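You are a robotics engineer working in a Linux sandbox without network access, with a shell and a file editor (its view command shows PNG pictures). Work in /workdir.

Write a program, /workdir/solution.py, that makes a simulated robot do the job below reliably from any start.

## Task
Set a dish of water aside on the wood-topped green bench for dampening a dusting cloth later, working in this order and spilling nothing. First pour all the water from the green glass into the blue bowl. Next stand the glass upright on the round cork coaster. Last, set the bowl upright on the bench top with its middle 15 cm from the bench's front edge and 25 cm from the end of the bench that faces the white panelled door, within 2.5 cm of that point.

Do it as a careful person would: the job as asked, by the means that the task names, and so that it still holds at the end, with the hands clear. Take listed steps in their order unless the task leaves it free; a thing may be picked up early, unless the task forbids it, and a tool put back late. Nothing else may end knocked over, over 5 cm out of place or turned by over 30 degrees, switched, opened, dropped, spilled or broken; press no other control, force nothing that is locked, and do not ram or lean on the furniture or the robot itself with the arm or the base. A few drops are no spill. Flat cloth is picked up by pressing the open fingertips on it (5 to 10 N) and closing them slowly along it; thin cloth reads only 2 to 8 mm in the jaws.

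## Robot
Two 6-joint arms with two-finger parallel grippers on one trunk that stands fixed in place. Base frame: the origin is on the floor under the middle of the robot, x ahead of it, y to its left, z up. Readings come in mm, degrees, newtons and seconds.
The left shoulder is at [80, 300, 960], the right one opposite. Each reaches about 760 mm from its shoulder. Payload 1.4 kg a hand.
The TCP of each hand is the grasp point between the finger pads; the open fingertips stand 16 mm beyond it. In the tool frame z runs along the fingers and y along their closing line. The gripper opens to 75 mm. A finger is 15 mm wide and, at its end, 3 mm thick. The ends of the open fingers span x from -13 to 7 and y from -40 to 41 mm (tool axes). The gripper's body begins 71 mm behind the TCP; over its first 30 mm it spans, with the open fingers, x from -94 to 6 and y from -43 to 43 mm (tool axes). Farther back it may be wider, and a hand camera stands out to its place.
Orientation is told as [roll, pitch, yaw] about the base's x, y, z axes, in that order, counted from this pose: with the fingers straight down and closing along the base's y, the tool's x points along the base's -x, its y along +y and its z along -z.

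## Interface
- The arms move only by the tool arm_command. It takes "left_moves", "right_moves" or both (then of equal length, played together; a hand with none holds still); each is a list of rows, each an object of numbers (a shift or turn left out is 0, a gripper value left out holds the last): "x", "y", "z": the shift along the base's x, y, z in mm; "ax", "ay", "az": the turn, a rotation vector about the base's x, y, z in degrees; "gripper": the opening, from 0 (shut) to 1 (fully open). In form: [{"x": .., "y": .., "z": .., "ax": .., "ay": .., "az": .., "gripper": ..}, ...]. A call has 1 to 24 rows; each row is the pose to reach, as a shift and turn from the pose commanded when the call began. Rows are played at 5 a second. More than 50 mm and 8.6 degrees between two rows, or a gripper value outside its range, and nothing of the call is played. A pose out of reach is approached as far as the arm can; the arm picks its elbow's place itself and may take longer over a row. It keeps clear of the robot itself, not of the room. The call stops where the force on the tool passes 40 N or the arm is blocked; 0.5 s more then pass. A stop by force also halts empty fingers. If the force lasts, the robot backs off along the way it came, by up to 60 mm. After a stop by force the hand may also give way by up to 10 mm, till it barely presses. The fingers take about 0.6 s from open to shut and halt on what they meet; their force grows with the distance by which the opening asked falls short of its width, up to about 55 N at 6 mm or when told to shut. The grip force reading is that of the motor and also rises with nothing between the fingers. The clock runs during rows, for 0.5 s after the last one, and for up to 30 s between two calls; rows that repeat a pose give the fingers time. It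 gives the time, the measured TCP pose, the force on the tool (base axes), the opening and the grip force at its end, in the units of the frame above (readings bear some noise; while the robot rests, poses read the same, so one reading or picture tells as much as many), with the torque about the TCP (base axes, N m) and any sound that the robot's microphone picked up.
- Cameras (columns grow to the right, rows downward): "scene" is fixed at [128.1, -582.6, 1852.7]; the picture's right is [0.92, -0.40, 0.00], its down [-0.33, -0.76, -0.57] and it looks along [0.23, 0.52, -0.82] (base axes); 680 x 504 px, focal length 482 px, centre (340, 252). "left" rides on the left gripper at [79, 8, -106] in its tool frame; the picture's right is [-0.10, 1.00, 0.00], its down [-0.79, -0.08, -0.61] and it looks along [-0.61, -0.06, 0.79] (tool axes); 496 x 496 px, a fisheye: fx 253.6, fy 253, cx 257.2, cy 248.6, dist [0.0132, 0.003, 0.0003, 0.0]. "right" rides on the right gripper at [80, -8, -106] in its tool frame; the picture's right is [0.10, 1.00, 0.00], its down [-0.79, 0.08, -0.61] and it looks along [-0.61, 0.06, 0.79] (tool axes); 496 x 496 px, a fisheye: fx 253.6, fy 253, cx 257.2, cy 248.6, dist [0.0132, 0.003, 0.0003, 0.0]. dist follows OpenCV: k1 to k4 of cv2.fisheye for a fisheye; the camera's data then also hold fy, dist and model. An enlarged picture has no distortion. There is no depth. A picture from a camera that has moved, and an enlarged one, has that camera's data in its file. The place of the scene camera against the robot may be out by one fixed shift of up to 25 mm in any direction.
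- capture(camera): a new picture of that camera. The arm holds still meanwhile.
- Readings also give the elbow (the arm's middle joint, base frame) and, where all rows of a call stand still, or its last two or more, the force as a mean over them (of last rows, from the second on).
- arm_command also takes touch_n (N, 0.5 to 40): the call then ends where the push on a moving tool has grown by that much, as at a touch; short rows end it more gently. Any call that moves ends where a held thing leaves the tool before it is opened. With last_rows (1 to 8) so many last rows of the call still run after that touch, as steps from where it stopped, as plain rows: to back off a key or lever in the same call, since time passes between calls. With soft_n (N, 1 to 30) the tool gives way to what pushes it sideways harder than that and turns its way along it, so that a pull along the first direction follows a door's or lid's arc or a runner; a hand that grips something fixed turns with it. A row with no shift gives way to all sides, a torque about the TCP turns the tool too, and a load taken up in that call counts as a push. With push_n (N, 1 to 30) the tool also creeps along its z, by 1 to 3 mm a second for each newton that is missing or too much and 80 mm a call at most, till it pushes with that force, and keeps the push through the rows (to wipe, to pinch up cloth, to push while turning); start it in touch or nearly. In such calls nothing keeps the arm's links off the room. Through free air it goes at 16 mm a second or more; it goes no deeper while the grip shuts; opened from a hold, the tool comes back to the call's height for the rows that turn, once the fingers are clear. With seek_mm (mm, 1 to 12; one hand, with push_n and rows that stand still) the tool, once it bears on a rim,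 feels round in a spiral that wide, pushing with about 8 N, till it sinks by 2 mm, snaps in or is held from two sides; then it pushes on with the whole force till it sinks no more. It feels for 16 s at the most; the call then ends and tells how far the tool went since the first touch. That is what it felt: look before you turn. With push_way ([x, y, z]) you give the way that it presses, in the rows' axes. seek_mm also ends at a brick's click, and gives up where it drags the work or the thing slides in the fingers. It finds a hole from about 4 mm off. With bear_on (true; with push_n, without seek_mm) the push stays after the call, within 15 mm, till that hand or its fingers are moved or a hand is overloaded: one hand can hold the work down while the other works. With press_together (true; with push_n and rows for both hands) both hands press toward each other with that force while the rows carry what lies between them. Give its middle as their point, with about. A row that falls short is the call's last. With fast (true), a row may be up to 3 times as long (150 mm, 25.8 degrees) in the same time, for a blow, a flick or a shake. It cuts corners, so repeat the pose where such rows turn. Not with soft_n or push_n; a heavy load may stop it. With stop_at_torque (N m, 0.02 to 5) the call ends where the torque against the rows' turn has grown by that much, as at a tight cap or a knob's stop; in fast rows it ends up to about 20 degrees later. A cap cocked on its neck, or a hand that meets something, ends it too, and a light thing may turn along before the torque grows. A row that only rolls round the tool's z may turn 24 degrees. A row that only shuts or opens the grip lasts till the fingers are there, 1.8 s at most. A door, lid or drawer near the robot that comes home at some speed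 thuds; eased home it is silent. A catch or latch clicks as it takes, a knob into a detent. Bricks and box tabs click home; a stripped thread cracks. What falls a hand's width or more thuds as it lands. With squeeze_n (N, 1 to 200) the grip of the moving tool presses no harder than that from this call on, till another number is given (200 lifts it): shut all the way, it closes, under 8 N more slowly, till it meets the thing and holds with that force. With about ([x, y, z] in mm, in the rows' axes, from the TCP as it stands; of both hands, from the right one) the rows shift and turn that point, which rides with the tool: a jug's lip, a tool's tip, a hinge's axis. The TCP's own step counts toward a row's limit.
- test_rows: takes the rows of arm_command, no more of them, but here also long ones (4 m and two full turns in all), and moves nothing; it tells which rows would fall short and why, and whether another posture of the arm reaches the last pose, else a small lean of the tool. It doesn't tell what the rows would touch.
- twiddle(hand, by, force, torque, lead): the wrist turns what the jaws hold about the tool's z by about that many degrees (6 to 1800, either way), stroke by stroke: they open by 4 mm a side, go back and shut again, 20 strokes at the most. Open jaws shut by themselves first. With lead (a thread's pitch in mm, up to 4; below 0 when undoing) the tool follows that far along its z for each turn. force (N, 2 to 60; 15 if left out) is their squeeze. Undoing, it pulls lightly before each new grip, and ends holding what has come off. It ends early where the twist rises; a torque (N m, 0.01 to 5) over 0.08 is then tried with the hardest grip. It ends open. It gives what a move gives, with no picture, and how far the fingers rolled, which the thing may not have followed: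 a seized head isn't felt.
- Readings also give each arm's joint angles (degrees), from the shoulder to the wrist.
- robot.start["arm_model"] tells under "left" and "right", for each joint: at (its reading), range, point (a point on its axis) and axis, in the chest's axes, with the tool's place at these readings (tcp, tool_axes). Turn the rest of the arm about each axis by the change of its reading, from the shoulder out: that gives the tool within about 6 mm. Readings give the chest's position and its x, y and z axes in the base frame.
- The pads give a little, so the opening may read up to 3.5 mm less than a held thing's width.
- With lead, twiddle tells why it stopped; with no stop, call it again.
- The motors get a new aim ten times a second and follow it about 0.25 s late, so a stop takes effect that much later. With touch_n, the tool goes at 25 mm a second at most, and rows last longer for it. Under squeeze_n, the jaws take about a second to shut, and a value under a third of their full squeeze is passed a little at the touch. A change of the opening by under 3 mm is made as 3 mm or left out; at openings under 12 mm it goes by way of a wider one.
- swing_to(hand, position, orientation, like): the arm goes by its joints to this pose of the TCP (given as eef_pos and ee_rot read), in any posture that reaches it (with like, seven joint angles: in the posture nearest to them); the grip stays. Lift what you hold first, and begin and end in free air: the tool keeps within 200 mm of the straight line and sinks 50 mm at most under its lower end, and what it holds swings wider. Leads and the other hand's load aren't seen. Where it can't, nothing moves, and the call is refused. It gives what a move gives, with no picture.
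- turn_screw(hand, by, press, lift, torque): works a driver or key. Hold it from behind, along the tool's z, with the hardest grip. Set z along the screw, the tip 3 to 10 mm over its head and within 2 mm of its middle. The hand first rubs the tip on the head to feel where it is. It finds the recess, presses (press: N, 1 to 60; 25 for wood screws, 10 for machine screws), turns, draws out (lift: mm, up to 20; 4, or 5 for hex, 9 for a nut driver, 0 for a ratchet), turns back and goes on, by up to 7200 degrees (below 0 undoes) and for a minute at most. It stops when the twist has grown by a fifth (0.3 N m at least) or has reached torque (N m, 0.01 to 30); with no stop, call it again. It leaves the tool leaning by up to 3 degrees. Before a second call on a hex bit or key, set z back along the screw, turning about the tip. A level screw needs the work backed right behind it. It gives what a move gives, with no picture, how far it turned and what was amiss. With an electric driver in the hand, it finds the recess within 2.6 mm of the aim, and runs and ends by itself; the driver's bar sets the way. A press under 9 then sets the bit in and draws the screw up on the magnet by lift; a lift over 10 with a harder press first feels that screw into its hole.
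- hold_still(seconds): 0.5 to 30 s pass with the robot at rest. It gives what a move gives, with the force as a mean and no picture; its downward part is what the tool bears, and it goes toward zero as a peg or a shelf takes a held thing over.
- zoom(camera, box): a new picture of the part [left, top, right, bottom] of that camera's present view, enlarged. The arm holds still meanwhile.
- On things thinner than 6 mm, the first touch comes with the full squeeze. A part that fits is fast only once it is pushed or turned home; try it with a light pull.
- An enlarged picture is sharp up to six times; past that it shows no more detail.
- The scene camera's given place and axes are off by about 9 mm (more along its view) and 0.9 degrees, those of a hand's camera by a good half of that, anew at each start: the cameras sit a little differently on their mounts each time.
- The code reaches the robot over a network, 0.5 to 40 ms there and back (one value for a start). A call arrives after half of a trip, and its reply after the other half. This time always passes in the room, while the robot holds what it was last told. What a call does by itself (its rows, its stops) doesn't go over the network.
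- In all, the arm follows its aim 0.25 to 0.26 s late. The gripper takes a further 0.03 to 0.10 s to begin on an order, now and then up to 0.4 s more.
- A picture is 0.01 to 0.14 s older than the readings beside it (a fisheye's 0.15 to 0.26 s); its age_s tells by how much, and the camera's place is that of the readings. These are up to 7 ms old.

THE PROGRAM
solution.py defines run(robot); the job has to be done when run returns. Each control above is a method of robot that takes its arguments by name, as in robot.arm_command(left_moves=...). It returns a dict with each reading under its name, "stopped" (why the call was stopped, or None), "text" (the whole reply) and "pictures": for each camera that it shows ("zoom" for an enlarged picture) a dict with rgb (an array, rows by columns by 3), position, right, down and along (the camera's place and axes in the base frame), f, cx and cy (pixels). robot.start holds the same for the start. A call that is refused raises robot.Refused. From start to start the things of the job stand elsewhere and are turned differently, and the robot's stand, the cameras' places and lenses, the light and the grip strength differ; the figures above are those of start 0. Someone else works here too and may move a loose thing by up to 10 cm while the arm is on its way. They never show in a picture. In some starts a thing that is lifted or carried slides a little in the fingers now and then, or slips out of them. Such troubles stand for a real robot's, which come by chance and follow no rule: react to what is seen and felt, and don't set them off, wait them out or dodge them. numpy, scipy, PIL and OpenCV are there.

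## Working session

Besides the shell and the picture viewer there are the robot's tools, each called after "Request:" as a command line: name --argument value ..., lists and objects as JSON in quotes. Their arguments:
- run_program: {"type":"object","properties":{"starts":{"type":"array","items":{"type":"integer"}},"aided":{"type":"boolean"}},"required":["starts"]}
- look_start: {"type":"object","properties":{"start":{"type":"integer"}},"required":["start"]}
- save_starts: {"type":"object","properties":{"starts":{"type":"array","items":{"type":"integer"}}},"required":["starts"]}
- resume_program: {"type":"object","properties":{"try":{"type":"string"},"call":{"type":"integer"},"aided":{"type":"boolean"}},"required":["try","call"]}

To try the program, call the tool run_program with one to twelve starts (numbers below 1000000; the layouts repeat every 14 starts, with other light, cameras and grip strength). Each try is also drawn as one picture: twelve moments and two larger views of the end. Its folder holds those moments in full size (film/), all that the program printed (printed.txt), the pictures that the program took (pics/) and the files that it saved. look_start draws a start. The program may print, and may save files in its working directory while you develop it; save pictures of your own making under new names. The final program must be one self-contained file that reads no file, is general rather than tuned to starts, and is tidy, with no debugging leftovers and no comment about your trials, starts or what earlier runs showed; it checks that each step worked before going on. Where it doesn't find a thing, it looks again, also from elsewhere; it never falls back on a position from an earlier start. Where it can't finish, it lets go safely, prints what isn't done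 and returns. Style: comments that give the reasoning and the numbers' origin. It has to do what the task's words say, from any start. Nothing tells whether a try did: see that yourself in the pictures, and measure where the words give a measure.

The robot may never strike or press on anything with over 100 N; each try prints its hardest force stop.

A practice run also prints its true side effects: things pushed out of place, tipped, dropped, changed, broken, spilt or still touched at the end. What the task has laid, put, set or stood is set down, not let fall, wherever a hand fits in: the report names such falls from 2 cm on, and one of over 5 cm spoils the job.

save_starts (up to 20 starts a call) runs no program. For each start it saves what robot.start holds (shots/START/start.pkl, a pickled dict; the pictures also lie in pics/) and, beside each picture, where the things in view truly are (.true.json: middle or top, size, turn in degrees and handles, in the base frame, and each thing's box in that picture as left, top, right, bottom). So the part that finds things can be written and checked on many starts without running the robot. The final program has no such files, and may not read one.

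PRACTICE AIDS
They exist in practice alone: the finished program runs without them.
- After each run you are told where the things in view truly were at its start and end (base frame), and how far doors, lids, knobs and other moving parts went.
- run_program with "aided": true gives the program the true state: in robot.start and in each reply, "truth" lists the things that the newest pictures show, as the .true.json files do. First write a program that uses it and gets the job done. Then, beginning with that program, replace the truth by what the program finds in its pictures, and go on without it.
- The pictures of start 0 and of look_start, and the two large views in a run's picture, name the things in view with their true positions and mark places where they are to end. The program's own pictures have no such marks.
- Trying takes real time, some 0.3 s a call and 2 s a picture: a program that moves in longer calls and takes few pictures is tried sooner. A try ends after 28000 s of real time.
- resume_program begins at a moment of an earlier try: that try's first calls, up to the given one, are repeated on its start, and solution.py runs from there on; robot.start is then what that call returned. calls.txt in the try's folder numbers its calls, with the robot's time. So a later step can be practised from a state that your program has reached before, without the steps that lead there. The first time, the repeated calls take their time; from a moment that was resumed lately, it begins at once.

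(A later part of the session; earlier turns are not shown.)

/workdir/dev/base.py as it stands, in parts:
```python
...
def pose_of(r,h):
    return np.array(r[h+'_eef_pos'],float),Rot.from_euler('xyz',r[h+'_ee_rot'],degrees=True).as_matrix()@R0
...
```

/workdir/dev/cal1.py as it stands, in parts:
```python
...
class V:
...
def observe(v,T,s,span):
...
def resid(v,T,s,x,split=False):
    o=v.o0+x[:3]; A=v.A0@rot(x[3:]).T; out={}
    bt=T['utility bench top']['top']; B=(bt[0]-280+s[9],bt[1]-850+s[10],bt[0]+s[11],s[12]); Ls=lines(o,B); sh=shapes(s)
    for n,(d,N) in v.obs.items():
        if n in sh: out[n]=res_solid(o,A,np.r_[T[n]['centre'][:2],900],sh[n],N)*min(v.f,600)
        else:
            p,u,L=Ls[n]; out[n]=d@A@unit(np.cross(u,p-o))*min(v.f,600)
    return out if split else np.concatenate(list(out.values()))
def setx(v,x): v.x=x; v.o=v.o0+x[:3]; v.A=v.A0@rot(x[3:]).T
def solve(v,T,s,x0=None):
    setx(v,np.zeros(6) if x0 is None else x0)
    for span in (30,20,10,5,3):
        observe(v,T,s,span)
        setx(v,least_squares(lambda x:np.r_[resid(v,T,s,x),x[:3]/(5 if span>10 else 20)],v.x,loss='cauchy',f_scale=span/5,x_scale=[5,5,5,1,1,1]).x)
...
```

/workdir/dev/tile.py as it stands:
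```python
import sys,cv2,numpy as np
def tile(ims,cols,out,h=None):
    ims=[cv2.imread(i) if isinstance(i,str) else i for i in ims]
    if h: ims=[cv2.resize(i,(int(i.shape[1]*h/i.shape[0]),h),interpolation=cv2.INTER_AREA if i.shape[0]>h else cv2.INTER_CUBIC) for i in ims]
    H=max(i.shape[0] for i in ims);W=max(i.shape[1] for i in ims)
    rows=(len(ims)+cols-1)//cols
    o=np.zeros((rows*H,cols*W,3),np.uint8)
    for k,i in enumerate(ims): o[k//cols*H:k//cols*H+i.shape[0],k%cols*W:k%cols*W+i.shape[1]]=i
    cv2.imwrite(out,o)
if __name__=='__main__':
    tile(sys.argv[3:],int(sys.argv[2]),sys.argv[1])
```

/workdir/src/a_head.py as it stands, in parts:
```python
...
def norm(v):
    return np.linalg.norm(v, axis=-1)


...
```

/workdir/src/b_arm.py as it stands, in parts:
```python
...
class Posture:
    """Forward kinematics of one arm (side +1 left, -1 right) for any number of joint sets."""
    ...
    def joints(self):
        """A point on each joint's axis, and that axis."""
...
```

View /workdir/tmp/a.png

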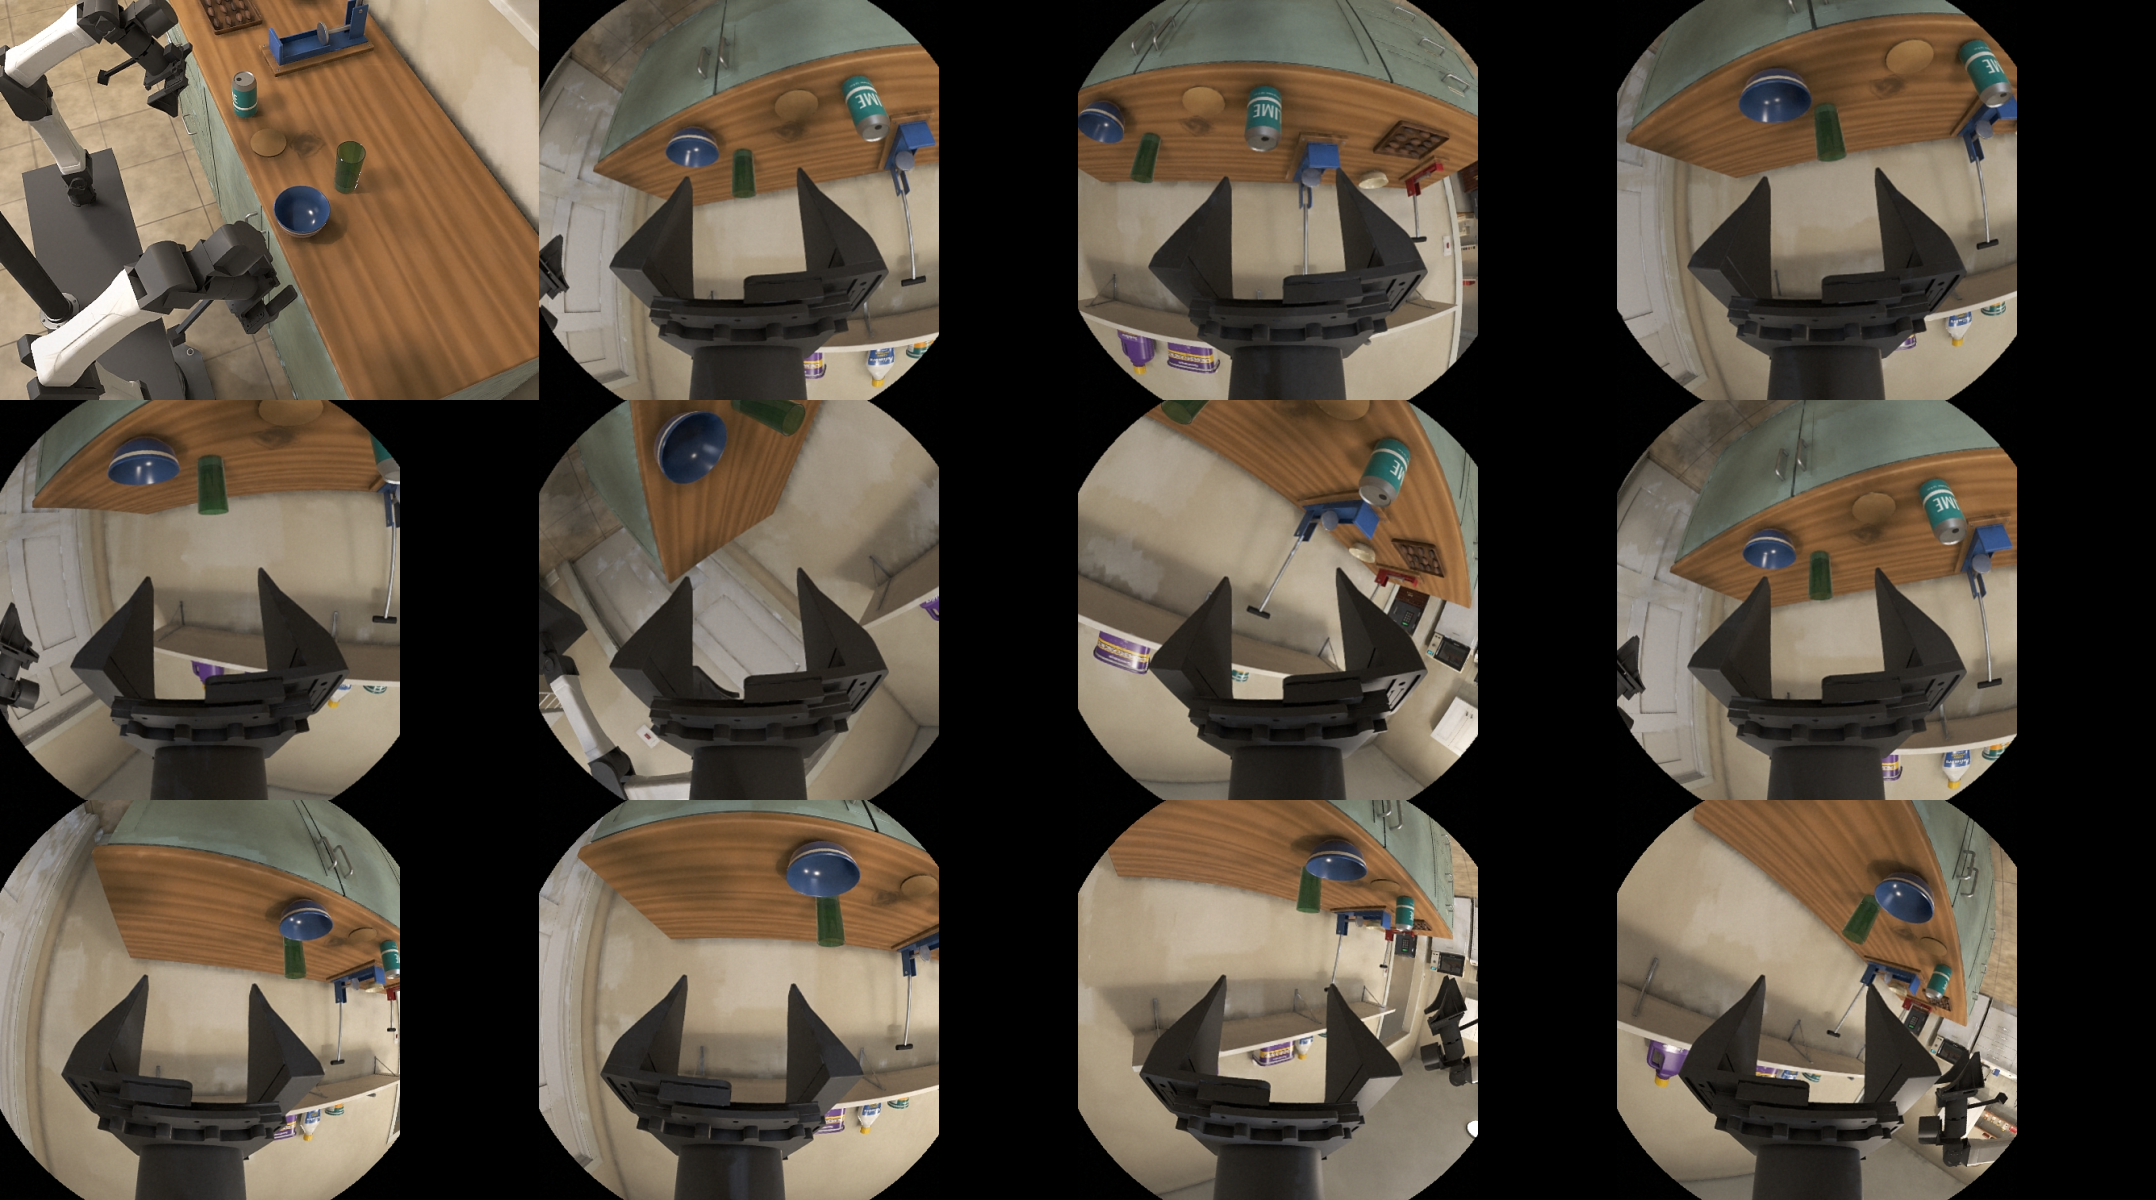

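```bash
cd /workdir/dev; cat > an1.py <<'EOF'
src=open('cal1.py').read().split("if __name__=='__main__':")[0]; exec(src)
S=np.array([26.1,33.0,64.4,61.5,59,54,50,38,47,-10,-10,286,25])
out={}
for st in (1,2,3,4,5,6,7,8,9,10,12,13):
    log=pickle.load(open(f'../runs/006_start{st}/log.pkl','rb'))
    T={}
    for n,kw,r in log:
        for t in r.get('truth') or []: T[t['name']]=t
    prev={}
    for n,kw,r in log:
        if 'left_eef_pos' in r: last=r
        if n=='capture' and kw['camera']!='scene':
            h=kw['camera']; v=V(r['pictures'][h]); p,R=pose_of(last,h)
            best=None
            starts=[prev[h]] if h in prev else [np.r_[0,0,0,a,b,c] for a in(-4,0,4) for b in(-4,0,4) for c in (0,)]
            for x0 in starts:
                try:
                    solve(v,T,S,np.r_[R@x0[:3],R@x0[3:]])
                    rr=resid(v,T,S,v.x); sc=(abs(rr)<1).sum()
                except Exception as e: continue
                if best is None or sc>best[0]: best=(sc,v.x.copy(),np.median(abs(rr)),len(rr))
            if best is None: print('fail'); continue
            x=best[1]; xt=np.r_[R.T@x[:3],R.T@x[3:]]
            if h not in prev: prev[h]=xt
            out.setdefault((st,h),[]).append(dict(x=x,xt=xt,p=p,R=R,q=last[h+'_joint angles'],sc=best[0],med=best[2],n=best[3],pic=r['pictures'][h]))
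            print(st,h,'tool',xt,'world',x,best[0],best[3],round(best[2],2))
pickle.dump(out,open('../tmp/an1.pkl','wb'))
EOF
time python an1.py
```

```text
1 left tool [-7.   4.1  4.6  0.9  5.7 -1.9] world [9.2 0.7 1.  0.4 6.  0.9] 285 356 0.41
1 left tool [-4.7 -6.6  4.7  1.8  5.8 -2.7] world [ 7.7 -5.3 -0.3 -4.1  5.2  0.8] 230 316 0.49
1 left tool [-4.1 11.9 11.1 -2.3  5.   2. ] world [13.1  9.8 -4.   3.8  4.4  0.5] 273 365 0.4
1 left tool [ 5.6  6.7 11.3  0.6  6.1 -1.9] world [11.1  2.3 -8.8  0.7  6.4  0. ] 252 280 0.35
1 left tool [10.9  5.  13.3  4.9  4.6  1.2] world [15.4  3.3 -8.6  4.9  4.8 -0.2] 181 206 0.21
1 left tool [ 3.9  6.2 14.9 -4.3  3.3  2.2] world [  9.6   4.9 -12.6   1.    5.7   0.2] 130 143 0.32
1 left tool [-6.5  3.8  4.6  0.8  5.9 -2. ] world [8.7 0.6 0.7 0.4 6.2 1. ] 287 359 0.42
1 right tool [-0.2  9.4 -2.5 -0.2 -1.9  1. ] world [-2.7  9.1  2.   1.1 -1.8 -0.6] 274 328 0.39
1 right tool [ 2.1 15.7 -1.7 -0.9 -1.8  1.7] world [-1.3 15.8 -0.4  1.7 -2.  -0.4] 235 281 0.34
1 right tool [-1.   8.1 -4.5  0.3 -1.3  0.5] world [-7.7  4.6  2.8  1.  -0.9 -0.5] 226 313 0.5
1 right tool [-2.8  7.7 -3.7  0.5 -1.1  1.1] world [-6.9  5.7  1.   1.4 -0.7 -0.5] 251 316 0.44
1 right tool [-0.5  9.2 -2.8 -0.1 -1.9  1.2] world [-2.6  8.9  2.5  1.1 -1.8 -0.9] 268 325 0.35
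2 left tool [-0.1  3.3 -4.2 -3.   0.8  2.6] world [-1.1  4.   3.3  4.  -0.7 -0.1] 275 337 0.33
2 left tool [ 1.9  2.1 -5.6 -2.7  1.   2.1] world [-5.5  1.2  2.8  3.2  1.6  0.3] 149 190 0.38
2 left tool [ 2.1  3.3 -0.5 -3.3 -1.2  3.4] world [-1.2  3.6 -1.3  4.5 -2.   0.4] 198 265 0.39
2 left tool [ 2.8  4.6 -0.6 -2.5  0.7  2. ] world [ 0.6  4.8 -2.5  2.7 -0.5  1.8] 145 155 0.2
2 left tool [ 0.8  3.1 -3.5 -1.6  1.7  3. ] world [-0.5  3.5  3.2  2.9 -2.2  0.9] 139 155 0.16
2 left tool [ 8.4 -5.5 -3.3 -3.5 -2.3  3.3] world [ -1.5 -10.4  -1.2   4.5   1.7   2.3] 87 95 0.24
2 left tool [ 0.1  3.7 -4.3 -3.   0.8  2.5] world [-1.2  4.5  3.3  4.  -0.7 -0.1] 270 332 0.34
2 right tool [-1.6 -4.4 -2.7 -1.   3.  -1.3] world [ 0.2 -4.5  3.1 -0.5  3.   1.7] 219 289 0.36
2 right tool [ 0.3 -7.6 -1.4  0.9  2.6 -3.1] world [-1.9 -7.5  0.7 -2.7  2.9  1.4] 142 194 0.31
2 right tool [ 2.8 -2.1  0.7 -1.7  2.   0.3] world [ 0.7 -2.  -2.8 -0.4  2.2  1.4] 214 296 0.46
2 right tool [ 2.7 -4.5  1.7 -2.5  2.3 -1.1] world [ 3.4 -4.2 -1.  -1.7  2.8  1.5] 223 293 0.44
2 right tool [-1.5 -4.4 -2.6 -1.1  3.  -1.4] world [ 0.  -4.4  2.9 -0.5  2.9  1.8] 217 282 0.32
3 left tool [13.3  1.3 -0.2  2.1  2.5 -3.7] world [-9.1  5.1 -8.4 -2.7  3.8  1.5] 263 319 0.32
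3 left tool [ 8.8 -4.5  2.1  2.5  2.7 -4. ] world [-4.3 -5.3 -7.5 -5.   1.9  1.3] 212 307 0.64
3 left tool [12.1  6.8 -1.2  0.5  3.1 -1.9] world [-7.4  8.2 -8.6 -1.2  3.3  0.8] 178 236 0.36
3 left tool [17.4  0.6 -2.8  1.8  2.8 -3.8] world [ -7.2   3.9 -15.6  -2.6   4.3  -0.5] 167 222 0.33
3 left tool [23.8 -3.   1.3  3.3  0.9 -2.3] world [  4.1  16.9 -16.5  -0.4   4.1  -0.4] 126 132 0.15
3 left tool [11.1  2.5  0.7 -1.2  3.3 -1.7] world [-2.1 -6.  -9.5 -2.8  2.6 -0.5] 143 194 0.48
3 left tool [12.6  0.7 -0.5  2.2  2.5 -3.5] world [-9.   4.4 -7.7 -2.7  3.8  1.2] 263 317 0.28
3 right tool [-1.6 -2.8 -6.7  2.   0.2 -2.4] world [-2.6 -3.2  6.2 -3.1 -0.2  0.5] 189 245 0.3
3 right tool [-0.9  3.4 -4.4  2.4 -1.1 -2.5] world [-2.4  3.6  3.6 -3.6 -0.8 -0.2] 158 206 0.41
3 right tool [ 0.1 -1.5 -4.4  1.8  0.6 -2. ] world [-2.5 -3.5  1.8 -2.5 -1.  -0.8] 236 328 0.4
3 right tool [-4.5 -3.9 -6.2  1.5  1.3 -2.3] world [-1.1 -1.8  8.4 -2.9 -0.9 -0.3] 218 310 0.51
3 right tool [-3.1 -1.7 -6.2  2.2 -0.2 -2.6] world [-1.4 -1.9  6.8 -3.3 -0.6  0.5] 187 239 0.34
4 left tool [ 6.5 -2.9  2.3  1.5  2.1 -0.8] world [-4.3 -1.3 -5.9 -0.8  2.5 -0.4] 266 366 0.42
4 left tool [ 4.4 -8.   5.5  2.1  1.9 -1.3] world [ 1.8 -7.9 -7.  -2.7  1.4 -0.4] 176 274 0.6
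4 left tool [ 8.4  0.4  4.3 -0.3  2.6  0.8] world [-2.   0.8 -9.2  1.3  2.4 -0.3] 250 356 0.53
4 left tool [12.5 -4.4  3.1  1.1  2.3 -0.7] world [ -2.7  -3.6 -12.8   0.1   2.5  -0.8] 233 322 0.48
4 left tool [15.  -4.5  5.9  2.9  1.1  0.8] world [  4.8   7.2 -14.4   1.9   2.2  -1.2] 161 173 0.23
4 left tool [ 5.4  0.8  2.7 -1.2  2.8  0.7] world [ 1.2 -2.6 -5.3 -0.5  2.9 -1.1] 120 160 0.58
4 left tool [ 5.9 -1.7  2.4  1.4  2.1 -0.8] world [-3.4 -0.5 -5.7 -0.7  2.5 -0.3] 276 365 0.42
4 right tool [-3.7 -1.2  2.7 -1.6  1.7 -2.5] world [ 4.7 -0.5  0.4 -0.6  1.6  3. ] 286 366 0.41
4 right tool [-1.8 -4.7  6.1 -0.1  2.3 -4.2] world [ 5.3 -5.2 -2.8 -2.9  2.6  2.8] 257 335 0.43
4 right tool [ 0.2 -3.   6.6 -2.1  0.4 -1.4] world [ 6.5  0.9 -3.  -0.6  0.1  2.5] 212 281 0.46
4 right tool [-1.6 -4.4  6.2 -2.4  0.9 -2.6] world [ 7.8  0.2 -0.6 -1.9  1.3  2.8] 208 291 0.52
4 right tool [-3.8 -0.9  3.1 -1.7  1.7 -2.6] world [ 4.9 -0.2  0.1 -0.6  1.6  3.1] 281 371 0.37
5 left tool [-2.7  4.  -1.3 -1.7  0.9  0.5] world [2.6 3.2 2.7 1.8 0.2 0.7] 276 344 0.29
5 left tool [-2.2  0.9 -2.8 -1.4  1.   0. ] world [-0.4  0.8  3.5  0.8  1.2  0.9] 159 203 0.39
5 left tool [-2.7  4.7 -0.4 -2.3 -0.2  1.7] world [ 2.3  4.3  2.4  2.7 -0.7  0.7] 205 255 0.34
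5 left tool [-0.3  4.8  1.9 -1.3  0.9  0.5] world [ 3.7  3.5 -0.3  1.2  0.5  1. ] 168 194 0.28
5 left tool [-0.2  3.   1.3 -0.2  1.5  1.4] world [ 2.9  0.2  1.7  2.  -0.4  0.6] 143 160 0.17
5 left tool [  0.    0.   -0.  -22.3 -21.8   3.5] world [-0.  -0.  -0.  16.4  1.7 26.7] 1 1 0.0
5 left tool [-2.9  4.  -1.3 -1.6  0.8  0.5] world [2.8 3.1 2.9 1.8 0.1 0.7] 282 345 0.27
5 right tool [-3.7 -3.1  2.7  0.8  2.2 -5. ] world [ 5.  -2.4  0.3 -4.1  1.7  3.3] 212 275 0.34
5 right tool [-0.6 -3.9  4.5  2.   0.8 -6.5] world [ 3.4 -4.2 -2.6 -6.   1.3  2.9] 169 209 0.34
5 right tool [-1.4 -3.4  6.5 -0.1  2.2 -3.5] world [ 7.3  1.  -1.5 -3.8 -0.1  1.5] 191 287 0.57
5 right tool [-4.4 -5.1  3.6 -0.6  2.8 -4.8] world [ 6.9  0.8  3.1 -5.2  0.6  2.1] 213 297 0.53
5 right tool [-3.7 -3.1  3.   0.6  2.1 -5.1] world [ 5.2 -2.5  0.1 -4.   1.5  3.5] 211 272 0.32
6 left tool [ 3.5  8.   6.5  1.9  3.3 -0.2] world [ 4.4  6.9 -7.2 -0.2  3.6 -1.1] 293 357 0.29
6 left tool [ 4.7 -2.   3.1  2.1  3.1 -0.8] world [-1.1 -2.2 -5.4 -2.6  2.7 -0.8] 192 222 0.33
6 left tool [ 3.4 14.4  9.1 -0.3  4.   2.5] world [ 7.2 13.3 -8.5  2.7  3.6 -1.4] 212 267 0.35
6 left tool [11.  11.   8.9  1.8  3.8  0.4] world [  9.1   7.8 -13.2   1.4   3.5  -1.9] 199 232 0.25
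6 left tool [14.6  7.5 15.8  3.6  2.1  1.9] world [ 19.6   5.7 -10.    3.6   2.6  -1.5] 165 198 0.22
6 left tool [12.1  5.9 11.3 -2.8  2.8  2.7] world [  5.3  -2.1 -16.6   1.5   4.4  -0.8] 65 69 0.26
6 left tool [ 3.5  7.7  6.6  2.   3.3 -0.1] world [ 4.3  6.5 -7.3 -0.2  3.7 -1.2] 291 355 0.34
6 right tool [-4.4  5.4  2.7  0.6  1.   3. ] world [ 4.3  6.   0.8  1.3  1.2 -2.7] 224 284 0.29
6 right tool [-3.5  5.5  5.3  1.   0.4  2.3] world [ 6.7  5.  -0.9  1.1  0.3 -2.3] 196 251 0.4
6 right tool [-2.8  4.   3.2  0.1  1.1  3.5] world [ 1.   5.6  1.2  1.9  2.7 -1.5] 214 302 0.53
6 right tool [-0.6  3.4  1.   0.   1.4  3.1] world [-1.2  3.  -1.6  1.5  2.  -2.4] 224 300 0.46
6 right tool [-4.3  5.1  2.6  0.6  1.   3. ] world [ 4.2  5.8  0.8  1.4  1.1 -2.7] 222 280 0.31
7 left tool [ 1.7 -1.6 -3.8 -0.   2.6 -1.3] world [-4.  -0.2  1.8  0.2  2.7  1. ] 289 355 0.29
7 left tool [  1.9 -10.8  -3.3  -0.4   2.5  -2.2] world [ -1.7 -11.3   1.2  -1.6   2.3   1.9] 174 214 0.35
7 left tool [ 1.1 -0.6 -0.9 -1.6  2.1  0.1] world [-1.5 -0.3 -0.3  1.4  1.9  1.2] 197 256 0.4
7 left tool [  4.6   4.9 -13.4  -0.5   2.8  -1.8] world [-10.8  10.4  -0.2  -0.2   3.2   1. ] 148 185 0.35
7 left tool [ 6.6 -6.   0.2  1.3  2.1 -0.1] world [-2.2  3.  -8.1  1.6  1.8  0.8] 145 160 0.19
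7 left tool [-3.7 -3.2 -5.5 -1.3  2.7 -0.1] world [-2.8 -0.9  6.8 -1.1  2.7 -0.6] 71 75 0.23
7 left tool [ 1.7 -1.4 -4.2 -0.1  2.4 -1.4] world [-4.2  0.2  2.2  0.2  2.6  1.2] 288 354 0.32
7 right tool [ 3.   2.  -4.3 -0.7  0.5  1.2] world [-5.2  1.3  1.3  1.2  0.7 -0.5] 207 261 0.33
7 right tool [ 4.6  0.8 -3.2  0.2  0.5  0.3] world [-5.3  1.3 -1.2  0.2  0.5 -0.3] 151 199 0.35
7 right tool [ 3.5  0.7 -4.1 -0.8  0.3  1.8] world [-4.6 -2.4 -1.4  1.4  1.3  0. ] 195 271 0.55
7 right tool [ 4.5  1.6  0.  -1.3  0.4  1.2] world [-2.1 -1.9 -3.9  1.   1.5  0.1] 215 285 0.47
7 right tool [ 2.7  2.9 -4.3 -0.6  0.6  1.2] world [-5.2  2.2  1.5  1.1  0.7 -0.5] 202 262 0.31
8 left tool [-3.3  0.4 -5.3  0.   1.3 -2.2] world [-0.6  0.7  6.2 -0.8  1.8  1.6] 247 310 0.34
8 left tool [-2.5 -3.  -4.5 -0.1  1.1 -2.7] world [-0.6 -3.2  5.  -2.   0.8  2.1] 190 251 0.45
8 left tool [-4.3  5.7 -2.8 -0.4  1.3 -1.1] world [ 1.6  5.6  5.  -0.4  1.4  1. ] 173 209 0.25
8 left tool [-1.8  4.3 -4.3  0.4  1.5 -2.2] world [-1.4  5.4  3.1 -1.3  2.3  0.3] 131 141 0.19
8 left tool [ 4.5 -0.  -1.2  1.   0.7 -1.6] world [-0.   4.1 -2.1 -0.5  1.9  0.6] 119 123 0.13
8 left tool [-8.   2.  -7.4 -0.7  1.9 -1.4] world [-6.2  5.3  7.4 -2.   1.5 -0.1] 124 190 0.48
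8 left tool [-3.2  1.  -5.2 -0.1  1.3 -2.3] world [-0.5  1.3  6.1 -0.8  1.7  1.8] 242 308 0.36
8 right tool [ 0.7 -0.7 -7.3 -0.5  4.4  3.4] world [-5.1 -1.4  5.2  1.9  4.7 -2.3] 203 266 0.38
8 right tool [-0.2 -5.7 -4.1  2.3  3.3  0.5] world [-3.3 -5.4  2.9 -0.9  3.4 -2.1] 135 155 0.19
8 right tool [ 9.3 -0.9 -6.2 -1.3  2.9  6.3] world [-7.3 -6.2 -5.8  3.4  6.  -1.5] 258 332 0.48
8 right tool [10.2 -0.6 -4.9 -2.9  3.6  3.8] world [-5.7 -8.8 -4.3  1.3  5.7 -1.6] 238 333 0.5
8 right tool [ 0.4 -0.  -7.5 -0.7  4.5  3.2] world [-5.1 -0.7  5.5  1.9  4.8 -2. ] 206 264 0.36
9 left tool [ 10.9 -10.4  -9.1  -0.2  -1.9  -1.8] world [-17.1  -4.2  -0.   -1.6  -1.4   1.5] 267 327 0.36
9 left tool [ 10.7  -6.4 -10.    0.1  -1.5  -2. ] world [-13.3  -8.9   0.4  -1.1  -1.8   1.5] 216 286 0.59
9 left tool [ 10.6 -10.1 -10.5   0.5  -1.6  -2.1] world [-16.4  -7.4  -1.5  -2.2  -1.2   0.9] 224 257 0.3
9 left tool [  8.1 -10.  -13.    0.2  -1.7  -1.5] world [-17.7  -2.9  -3.7  -2.1  -0.9   0.3] 115 118 0.19
9 left tool [  7.9 -10.9 -10.8  -0.6  -1.5  -1.9] world [-13.3   8.1  -7.6  -2.5   0.    0.1] 89 89 0.12
9 left tool [  7.6 -12.  -16.3   0.8  -0.8  -2.4] world [ -9.9 -17.2   8.6  -1.9  -1.7   0.9] 139 187 0.46
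9 left tool [ 11.  -10.2  -9.3  -0.3  -1.8  -1.8] world [-17.2  -4.    0.   -1.6  -1.3   1.6] 266 327 0.32
9 right tool [ 0.8  0.9 -1.6  0.3 -1.7  1.3] world [-1.8  0.6  0.7  0.8 -1.6 -1.2] 193 259 0.41
9 right tool [ 2.   8.6 -5.4  0.1 -1.5  1.7] world [-4.6  9.1  2.1  1.1 -1.6 -1.2] 129 161 0.33
9 right tool [-1.5  1.2 -5.4  0.6 -1.1  0.5] world [-4.2 -1.5  3.6  0.8 -0.8 -0.7] 219 310 0.45
9 right tool [-2.  -0.3 -4.3  0.9 -0.9  1. ] world [-2.6 -0.3  4.   1.  -0.8 -0.8] 219 315 0.52
9 right tool [ 0.6  1.  -2.   0.4 -1.7  1.3] world [-1.8  0.8  1.2  0.8 -1.6 -1.2] 188 254 0.43
10 left tool [ 4.8 -8.9  9.  -0.7 -0.8 -0.2] world [ -1.3  -9.  -10.    0.1  -0.9   0.6] 265 332 0.36
10 left tool [ 5.6 -6.9  7.1 -0.4 -0.7 -0.5] world [ 1.8 -6.7 -9.   0.1 -0.7  0.7] 194 280 0.51
10 left tool [ 4.2 -8.   8.8 -0.3 -0.9 -0. ] world [ 2.6 -8.6 -8.9  0.1 -0.9  0.3] 177 247 0.36
10 left tool [  3.2 -10.2   7.1  -0.7  -0.6  -0.1] world [  0.9 -11.6  -5.2  -0.2  -0.6   0.7] 153 192 0.29
10 left tool [ 3.3 -9.8  8.6 -0.8 -0.6  0.1] world [  0.9  -5.3 -12.3  -0.5  -0.9   0. ] 93 93 0.13
10 left tool [-159.  -140.1 -139.6    0.1   19.4    0.7] world [-34.2 -15.5 251.   -8.3  13.1 -11.6] 100 145 0.48
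10 left tool [ 4.9 -9.2  9.  -0.6 -0.8 -0.1] world [ -1.5  -9.3 -10.    0.   -0.9   0.5] 269 334 0.38
10 right tool [-2.5 -4.8  6.1 -0.1  2.5 -3.3] world [ 6.5 -3.9 -3.1 -2.3  2.2  2.6] 212 280 0.37
10 right tool [-1.  -4.1  6.6  1.9  1.9 -4.8] world [ 5.2 -4.6 -3.7 -4.6  2.3  1.8] 142 203 0.39
10 right tool [ 3.  -1.8  8.2 -0.6  1.8 -1.6] world [ 6.1  2.  -6.2 -2.1  0.8  1.2] 219 315 0.48
10 right tool [ 2.  -5.8  8.  -1.5  2.2 -2.9] world [ 9.1 -2.4 -3.6 -3.2  1.4  1.8] 230 311 0.45
10 right tool [-2.  -5.1  6.2 -0.2  2.5 -3.3] world [ 6.2 -4.3 -3.4 -2.3  2.2  2.7] 206 284 0.33
12 left tool [-7.2 -2.5 10.5 -0.4  2.4 -5. ] world [10.4 -6.9 -3.4 -1.8  3.3  4.1] 284 358 0.41
12 left tool [-8.5 -9.3 11.   0.1  2.6 -5.4] world [15.  -6.8 -2.5 -4.1  1.9  4. ] 209 279 0.49
12 left tool [-8.4  1.6 12.3 -1.4  1.6 -3.3] world [14.8 -1.  -1.5 -1.4  1.9  3.2] 273 327 0.36
12 left tool [-3.8 -4.1 11.  -0.6  2.5 -5.2] world [ 8.8 -8.6  0.1 -3.2  4.3  2.2] 217 257 0.31
12 left tool [-0.  -4.9  8.4  1.2  2.5 -3.7] world [ 3.1 -6.1 -7.  -0.9  3.7  2.6] 149 161 0.22
12 left tool [-9.2 -2.4 12.8 -1.9  1.  -3.5] world [13.6  7.8  2.4 -3.3  1.1  2.3] 119 162 0.5
12 left tool [-7.3 -3.4 10.8 -0.3  2.4 -4.8] world [10.4 -7.9 -3.5 -1.8  3.3  3.9] 277 356 0.39
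12 right tool [-1.2  0.5 -0.7  1.5  0.4 -3.4] world [ 0.4  0.6  1.3 -3.3 -0.   1.6] 251 339 0.43
12 right tool [ 0.6  5.1  1.5  1.5 -0.8 -3.7] world [ 1.2  5.1 -1.5 -3.9 -0.5  1.4] 182 236 0.36
12 right tool [-2.4  2.7  2.9  1.4  1.1 -3.3] world [ 1.5  4.3  1.  -3.6 -1.1  0.2] 187 294 0.71
12 right tool [-7.1  1.1 -0.8  1.2  1.6 -3.5] world [ 0.4  5.2  5.  -3.9 -0.9  0.5] 223 305 0.52
12 right tool [-1.7  1.9 -0.6  1.5  0.4 -3.5] world [ 0.6  2.   1.6 -3.4 -0.   1.7] 249 338 0.44
13 left tool [-2.8 -4.8 -6.6 -0.9  0.2 -3.4] world [-3.7 -3.7  6.9 -1.3  0.8  3.2] 260 327 0.36
13 left tool [-3.  -3.9 -6.8 -0.6  0.4 -3.6] world [-1.7 -4.3  7.  -2.   0.1  3.1] 177 244 0.59
13 left tool [-4.4 -3.1 -7.  -0.8  0.2 -2.8] world [-3.1 -2.6  7.9 -1.6  0.5  2.4] 161 209 0.26
13 left tool [-6.  -3.7 -7.2 -0.4  0.5 -3.4] world [-6.  -1.2  8.  -2.6  1.8  1.4] 151 164 0.21
13 left tool [-2.6 -7.8 -5.7 -0.4  0.4 -3.3] world [-9.7 -1.7 -1.5 -2.3  1.6  1.9] 122 123 0.12
13 left tool [-137.1 -147.8 -121.3   -2.4   18.1   -2.5] world [-18.6 -30.8 232.6 -10.1  13.2  -7.8] 79 146 0.87
13 left tool [-2.8 -5.2 -7.  -0.9  0.3 -3.3] world [-4.2 -4.   7.2 -1.3  0.8  3.1] 267 325 0.33
13 right tool [-2.5  2.9 -3.5  1.2  3.7 -1.4] world [-0.7  2.8  4.3 -2.3  3.4  0.2] 185 230 0.28
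13 right tool [-0.3  2.6  1.   3.2  1.9 -3.4] world [ 1.1  2.5 -0.5 -4.5  2.3 -0.1] 150 183 0.31
13 right tool [ 3.3  3.2  0.8 -0.1  3.4  0.7] world [-2.3  2.2 -3.3 -1.4  3.2 -0.3] 218 293 0.41
13 right tool [ 1.3  2.   2.3 -1.4  3.8 -1.1] world [ 0.1  1.3 -3.1 -2.8  3.1  0.1] 222 309 0.47
13 right tool [-2.6  3.3 -3.4  1.1  3.7 -1.6] world [-0.7  3.2  4.2 -2.4  3.4  0.5] 178 230 0.26
real	2m13.457s
user	2m7.559s
sys	0m0.870s
```

```bash
cd /workdir/dev; cat > an2.py <<'EOF'
src=open('cal1.py').read().split("if __name__=='__main__':")[0]; exec(src)
S=np.array([26.1,33.0,64.4,61.5,59,54,50,38,47,-10,-10,286,25])
out=pickle.load(open('../tmp/an1.pkl','rb'))
for (st,h),L in out.items():
    log=pickle.load(open(f'../runs/006_start{st}/log.pkl','rb'))
    T={}
    for n,kw,r in log:
        for t in r.get('truth') or []: T[t['name']]=t
    for d in L:
        v=V(d['pic']); setx(v,d['x']); 
        d['T']=T
        if d['sc']<60 or abs(d['x']).max()>30: d['H']=None; continue
        observe(v,T,S,3); r=resid(v,T,S,v.x); J=np.array([(resid(v,T,S,v.x+e*1e-3)-r)/1e-3 for e in np.eye(6)]).T
        w=1/(1+(r/.6)**2); d['H']=J.T@(J*w[:,None]); d['obs']=v.obs; d['o0']=v.o0; d['A0']=v.A0
pickle.dump(out,open('../tmp/an2.pkl','wb'))
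EOF
time python an2.py
cat > an3.py <<'EOF'
import pickle,sys
exec(open('../src/a_head.py').read()); exec(open('../src/b_arm.py').read())
np.set_printoptions(precision=2,suppress=True,linewidth=200)
out=pickle.load(open('../tmp/an2.pkl','rb'))
def qof(a,m): return np.array([-m*a[0],a[1],a[3],a[4],m*(a[5]-90),-m*a[6]])
for (st,h),L in out.items():
    side=1 if h=='left' else -1
    rows=[];rhs=[];Ms=[]
    for d in L:
        if d['H'] is None: continue
        q=qof(d['q'],side); P=Posture(side,q); pts,ax=P.joints()
        Jq=np.r_[np.radians(np.cross(ax,d['o0']-pts)).T,ax.T]
        Jm=np.zeros((6,6)); Jm[:3,:3]=d['R']; Jm[3:,3:]=d['R']
        M=np.c_[Jq,Jm]; C=np.linalg.inv(d['H'])*4+np.diag([.3]*3+[.05]*3)**2; W=np.linalg.cholesky(np.linalg.inv(C)).T
        rows.append(W@M); rhs.append(W@d['x']); Ms.append((M,d['x'],q,W))
    prior=np.diag(1/np.r_[[2]*6,[4]*3,[.5]*3])
    z=np.linalg.lstsq(np.vstack(rows+[prior]),np.r_[np.concatenate(rhs),np.zeros(12)],rcond=None)[0]
    print(st,h,'joints',z[:6],'mount',z[6:])
    if st in (1,3,6):
      for M,x,q,W in Ms: print('     q',q.round(),'res',x-M@z,'chi',norm(W@(x-M@z)).round(1))
EOF
python an3.py
```

```text
1 left joints [ 1.74  4.3  -3.36  5.42 -0.73  0.01] mount [-4.22 -1.84  1.08  0.53 -0.14  0.  ]
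     q [-11.  -9.  68.  81.  -7.   9.] res [ 3.96  0.36 -1.49  0.16 -0.34  0.01] chi 7.1
     q [ 25.  -3.  64.  78. -10.  11.] res [ 4.21 -9.36 -0.16 -0.58 -0.17 -0.11] chi 18.2
     q [-41.   4.  62.  68.  23. -21.] res [ 3.96  8.08  0.31  0.38 -0.59 -0.34] chi 15.8
     q [-14. -29. 110.  27. -10.   3.] res [ 7.36 -0.38 -8.35 -0.46  0.22 -0.52] chi 10.3
     q [-48.  -2.  75.  43.  12.  44.] res [ 6.47  6.81  1.17  0.31 -0.01 -0.86] chi 8.8
     q [-13.  -8.  73.  53.  25. -52.] res [-0.76 -3.08 -3.9  -0.02 -0.12 -0.64] chi 10.2
     q [-11.  -9.  68.  81.  -7.   8.] res [ 3.46  0.31 -1.98  0.19 -0.15  0.1 ] chi 5.7
1 right joints [ 0.19  0.72 -0.75 -1.27 -0.33  1.47] mount [ 4.23  7.39 -7.25 -0.39 -0.53 -0.17]
     q [ 4. -8. 68. 80.  2. -3.] res [-0.6  -1.01 -1.11  0.07 -0.12  0.14] chi 1.4
     q [ 36.   7.  59.  75. -29.  30.] res [ 0.28 -0.16 -1.82 -0.04 -0.13  0.16] chi 1.7
     q [ -7. -22.  97.  48.  37. -21.] res [-1.72  1.41  0.86 -0.09 -0.01 -0.21] chi 1.4
     q [ 15.  -4.  69.  60.   8. -36.] res [-0.34  1.92  2.34 -0.16  0.24 -0.16] chi 1.7
     q [ 4. -8. 68. 80.  2. -3.] res [-0.53 -1.2  -0.64  0.08 -0.1  -0.09] chi 2.0
2 left joints [-0.65  1.06 -1.02  1.14  2.86  1.97] mount [ 2.4  -1.7  -3.13 -0.68 -0.79  0.24]
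2 right joints [-0.51  1.17 -0.57  2.54  0.68 -1.79] mount [-3.08 -0.67 -0.57 -0.49 -0.11 -0.1 ]
3 left joints [ 1.01  0.74  0.55  1.62 -1.92 -2.41] mount [ 8.19  3.15 -1.68  0.43 -0.03 -0.21]
     q [-10.  -9.  68.  81.  -7.   9.] res [ 0.62  3.24 -0.38  0.07 -0.07 -0.02] chi 4.4
     q [ 25.  -2.  62.  79. -10.  11.] res [ 5.02 -2.19  1.62 -0.4   0.27 -0.1 ] chi 9.3
     q [-41.   4.  63.  67.  23. -21.] res [ 0.29  5.59  2.52  0.11 -0.13 -0.19] chi 7.3
     q [-15. -29. 110.  28. -10.   3.] res [ 0.09  1.68  0.14 -0.32  0.27 -0.09] chi 4.0
     q [-48.  -3.  76.  42.  12.  44.] res [ 1.3   8.58 -1.18 -0.18 -0.15 -0.46] chi 6.6
     q [-12.  -8.  73.  53.  25. -53.] res [ 0.6  -0.35  3.25 -0.25  0.56 -0.57] chi 5.9
     q [-10.  -9.  68.  81.  -8.   9.] res [ 0.76  2.56  0.26  0.09 -0.07 -0.28] chi 3.0
3 right joints [ 0.57  0.62 -0.57  0.28 -2.16 -1.79] mount [-0.42  2.45 -6.13  0.41 -0.3  -0.19]
     q [ 4. -8. 68. 80.  2. -3.] res [-1.2  -0.73  0.42  0.12  0.1   0.09] chi 2.5
     q [ 36.   6.  59.  74. -29.  30.] res [-0.11  3.68  0.15 -0.28  0.1  -0.34] chi 2.1
     q [ -7. -22.  98.  47.  37. -21.] res [-0.48  1.71 -1.96  0.02 -0.06 -0.02] chi 2.0
     q [ 15.  -4.  69.  60.   8. -36.] res [ 1.85  0.78  2.7  -0.21  0.25 -0.06] chi 2.0
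     q [ 4. -8. 68. 80.  2. -3.] res [ 0.04  0.6   1.08 -0.11 -0.31  0.08] chi 4.1
4 left joints [ 1.25  1.86 -0.84  1.94 -1.96 -0.11] mount [ 5.35 -7.04 -2.74 -0.13 -0.34  0.34]
4 right joints [-1.07  1.62 -1.19  2.06  2.22 -3.14] mount [-2.57  4.18  2.74 -0.06 -0.62 -0.36]
5 left joints [ 0.46  0.57 -0.23  1.24  1.49  0.86] mount [-4.51 -1.79 -0.66 -0.14 -0.87  0.13]
5 right joints [ 0.34  1.72 -1.44  2.19 -1.42 -4.46] mount [-1.87  6.23  3.52 -0.26 -0.32 -0.48]
6 left joints [ 2.2   1.63 -0.65  2.92 -2.97  1.69] mount [ 1.61 -0.66  5.95 -0.15 -0.03  0.12]
     q [-11.  -9.  68.  81.  -7.   9.] res [ 2.39  2.19  0.45  0.17 -0.09 -0.11] chi 5.6
     q [ 25.  -3.  62.  79. -10.  12.] res [ 0.1  -8.34  3.56 -0.27 -0.05  0.18] chi 15.5
     q [-41.   4.  62.  68.  23. -21.] res [ 0.82  4.52  1.32  0.27 -0.39 -0.38] chi 9.1
     q [-15. -29. 110.  28.  -9.   3.] res [ 4.37  1.78 -3.62 -0.26  0.29 -0.82] chi 6.6
     q [-48.  -3.  76.  43.  12.  44.] res [ 4.84  2.18  1.31  0.23  0.12 -0.27] chi 6.5
     q [-12.  -8.  73.  53.  24. -52.] res [  0.96 -10.72  -3.23   0.39  -0.15   0.27] chi 8.0
     q [-10.  -9.  68.  81.  -7.   9.] res [ 2.3   1.86  0.32  0.14 -0.06 -0.22] chi 4.3
6 right joints [-0.18  0.84 -0.53  0.72 -0.73  2.64] mount [-3.43  0.1   1.93 -0.27 -0.03  0.17]
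     q [ 4. -8. 68. 81.  2. -3.] res [ 0.12  0.93  0.39 -0.09  0.   -0.03] chi 0.6
     q [ 36.   6.  59.  75. -29.  30.] res [ 0.39  0.1  -0.02 -0.11  0.04  0.05] chi 1.0
     q [ -7. -22.  97.  47.  37. -21.] res [ 1.04  0.95  0.15 -0.02  0.13  0.21] chi 2.8
     q [ 15.  -4.  69.  60.   9. -36.] res [-1.03 -2.07  1.09 -0.04 -0.01 -0.19] chi 2.3
     q [ 5. -8. 68. 81.  2. -3.] res [ 0.02  0.63  0.43 -0.01 -0.08 -0.04] chi 1.5
7 left joints [ 0.61  1.43 -0.78  1.85  0.25 -0.89] mount [ 0.92 -3.17 -4.56  0.13  0.06  0.13]
7 right joints [-0.55  0.87 -0.57  1.03  0.59  0.7 ] mount [ 2.7   0.95 -4.38 -0.34 -0.66  0.  ]
8 left joints [ 0.5   1.07 -0.66  1.1  -0.24 -1.51] mount [-2.87  2.89 -5.74 -0.03 -0.13 -0.21]
8 right joints [-1.3   1.89 -1.25  4.36  0.29  2.1 ] mount [-2.87 -1.5  -4.05 -0.57 -0.61  0.2 ]
9 left joints [-0.17 -0.12  0.02 -0.71  0.05 -2.09] mount [ 11.08  -4.44 -11.03  -0.02  -0.9    0.06]
9 right joints [-0.08  0.2   0.03 -1.28 -0.29  1.12] mount [ 2.17  0.54 -6.94 -0.03 -0.49  0.05]
10 left joints [ 0.1  -0.06  0.12 -0.25  0.13 -0.41] mount [ 4.33 -8.34  7.55 -0.37 -0.57  0.27]
10 right joints [-0.33  1.07 -0.29  2.06 -0.02 -3.32] mount [-3.88  2.89  6.7  -0.1  -0.26 -0.29]
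12 left joints [ 0.54  1.07 -0.57  1.88  0.8  -4.01] mount [-9.9   1.11  8.7   0.4   0.08 -0.3 ]
12 right joints [ 0.79  0.67 -0.99  0.48 -1.99 -2.57] mount [ 0.8   6.29  0.32  0.06  0.22 -0.35]
13 left joints [-0.13  0.69 -0.97  1.01  0.7  -3.18] mount [-3.38  1.3  -5.98 -0.3  -0.42 -0.25]
13 right joints [ 0.27  1.43 -0.09  2.42 -1.78 -1.19] mount [-4.45  4.24 -2.48 -0.3  -0.16 -0.2 ]
real	0m8.941s
user	0m6.345s
sys	0m1.467s
```

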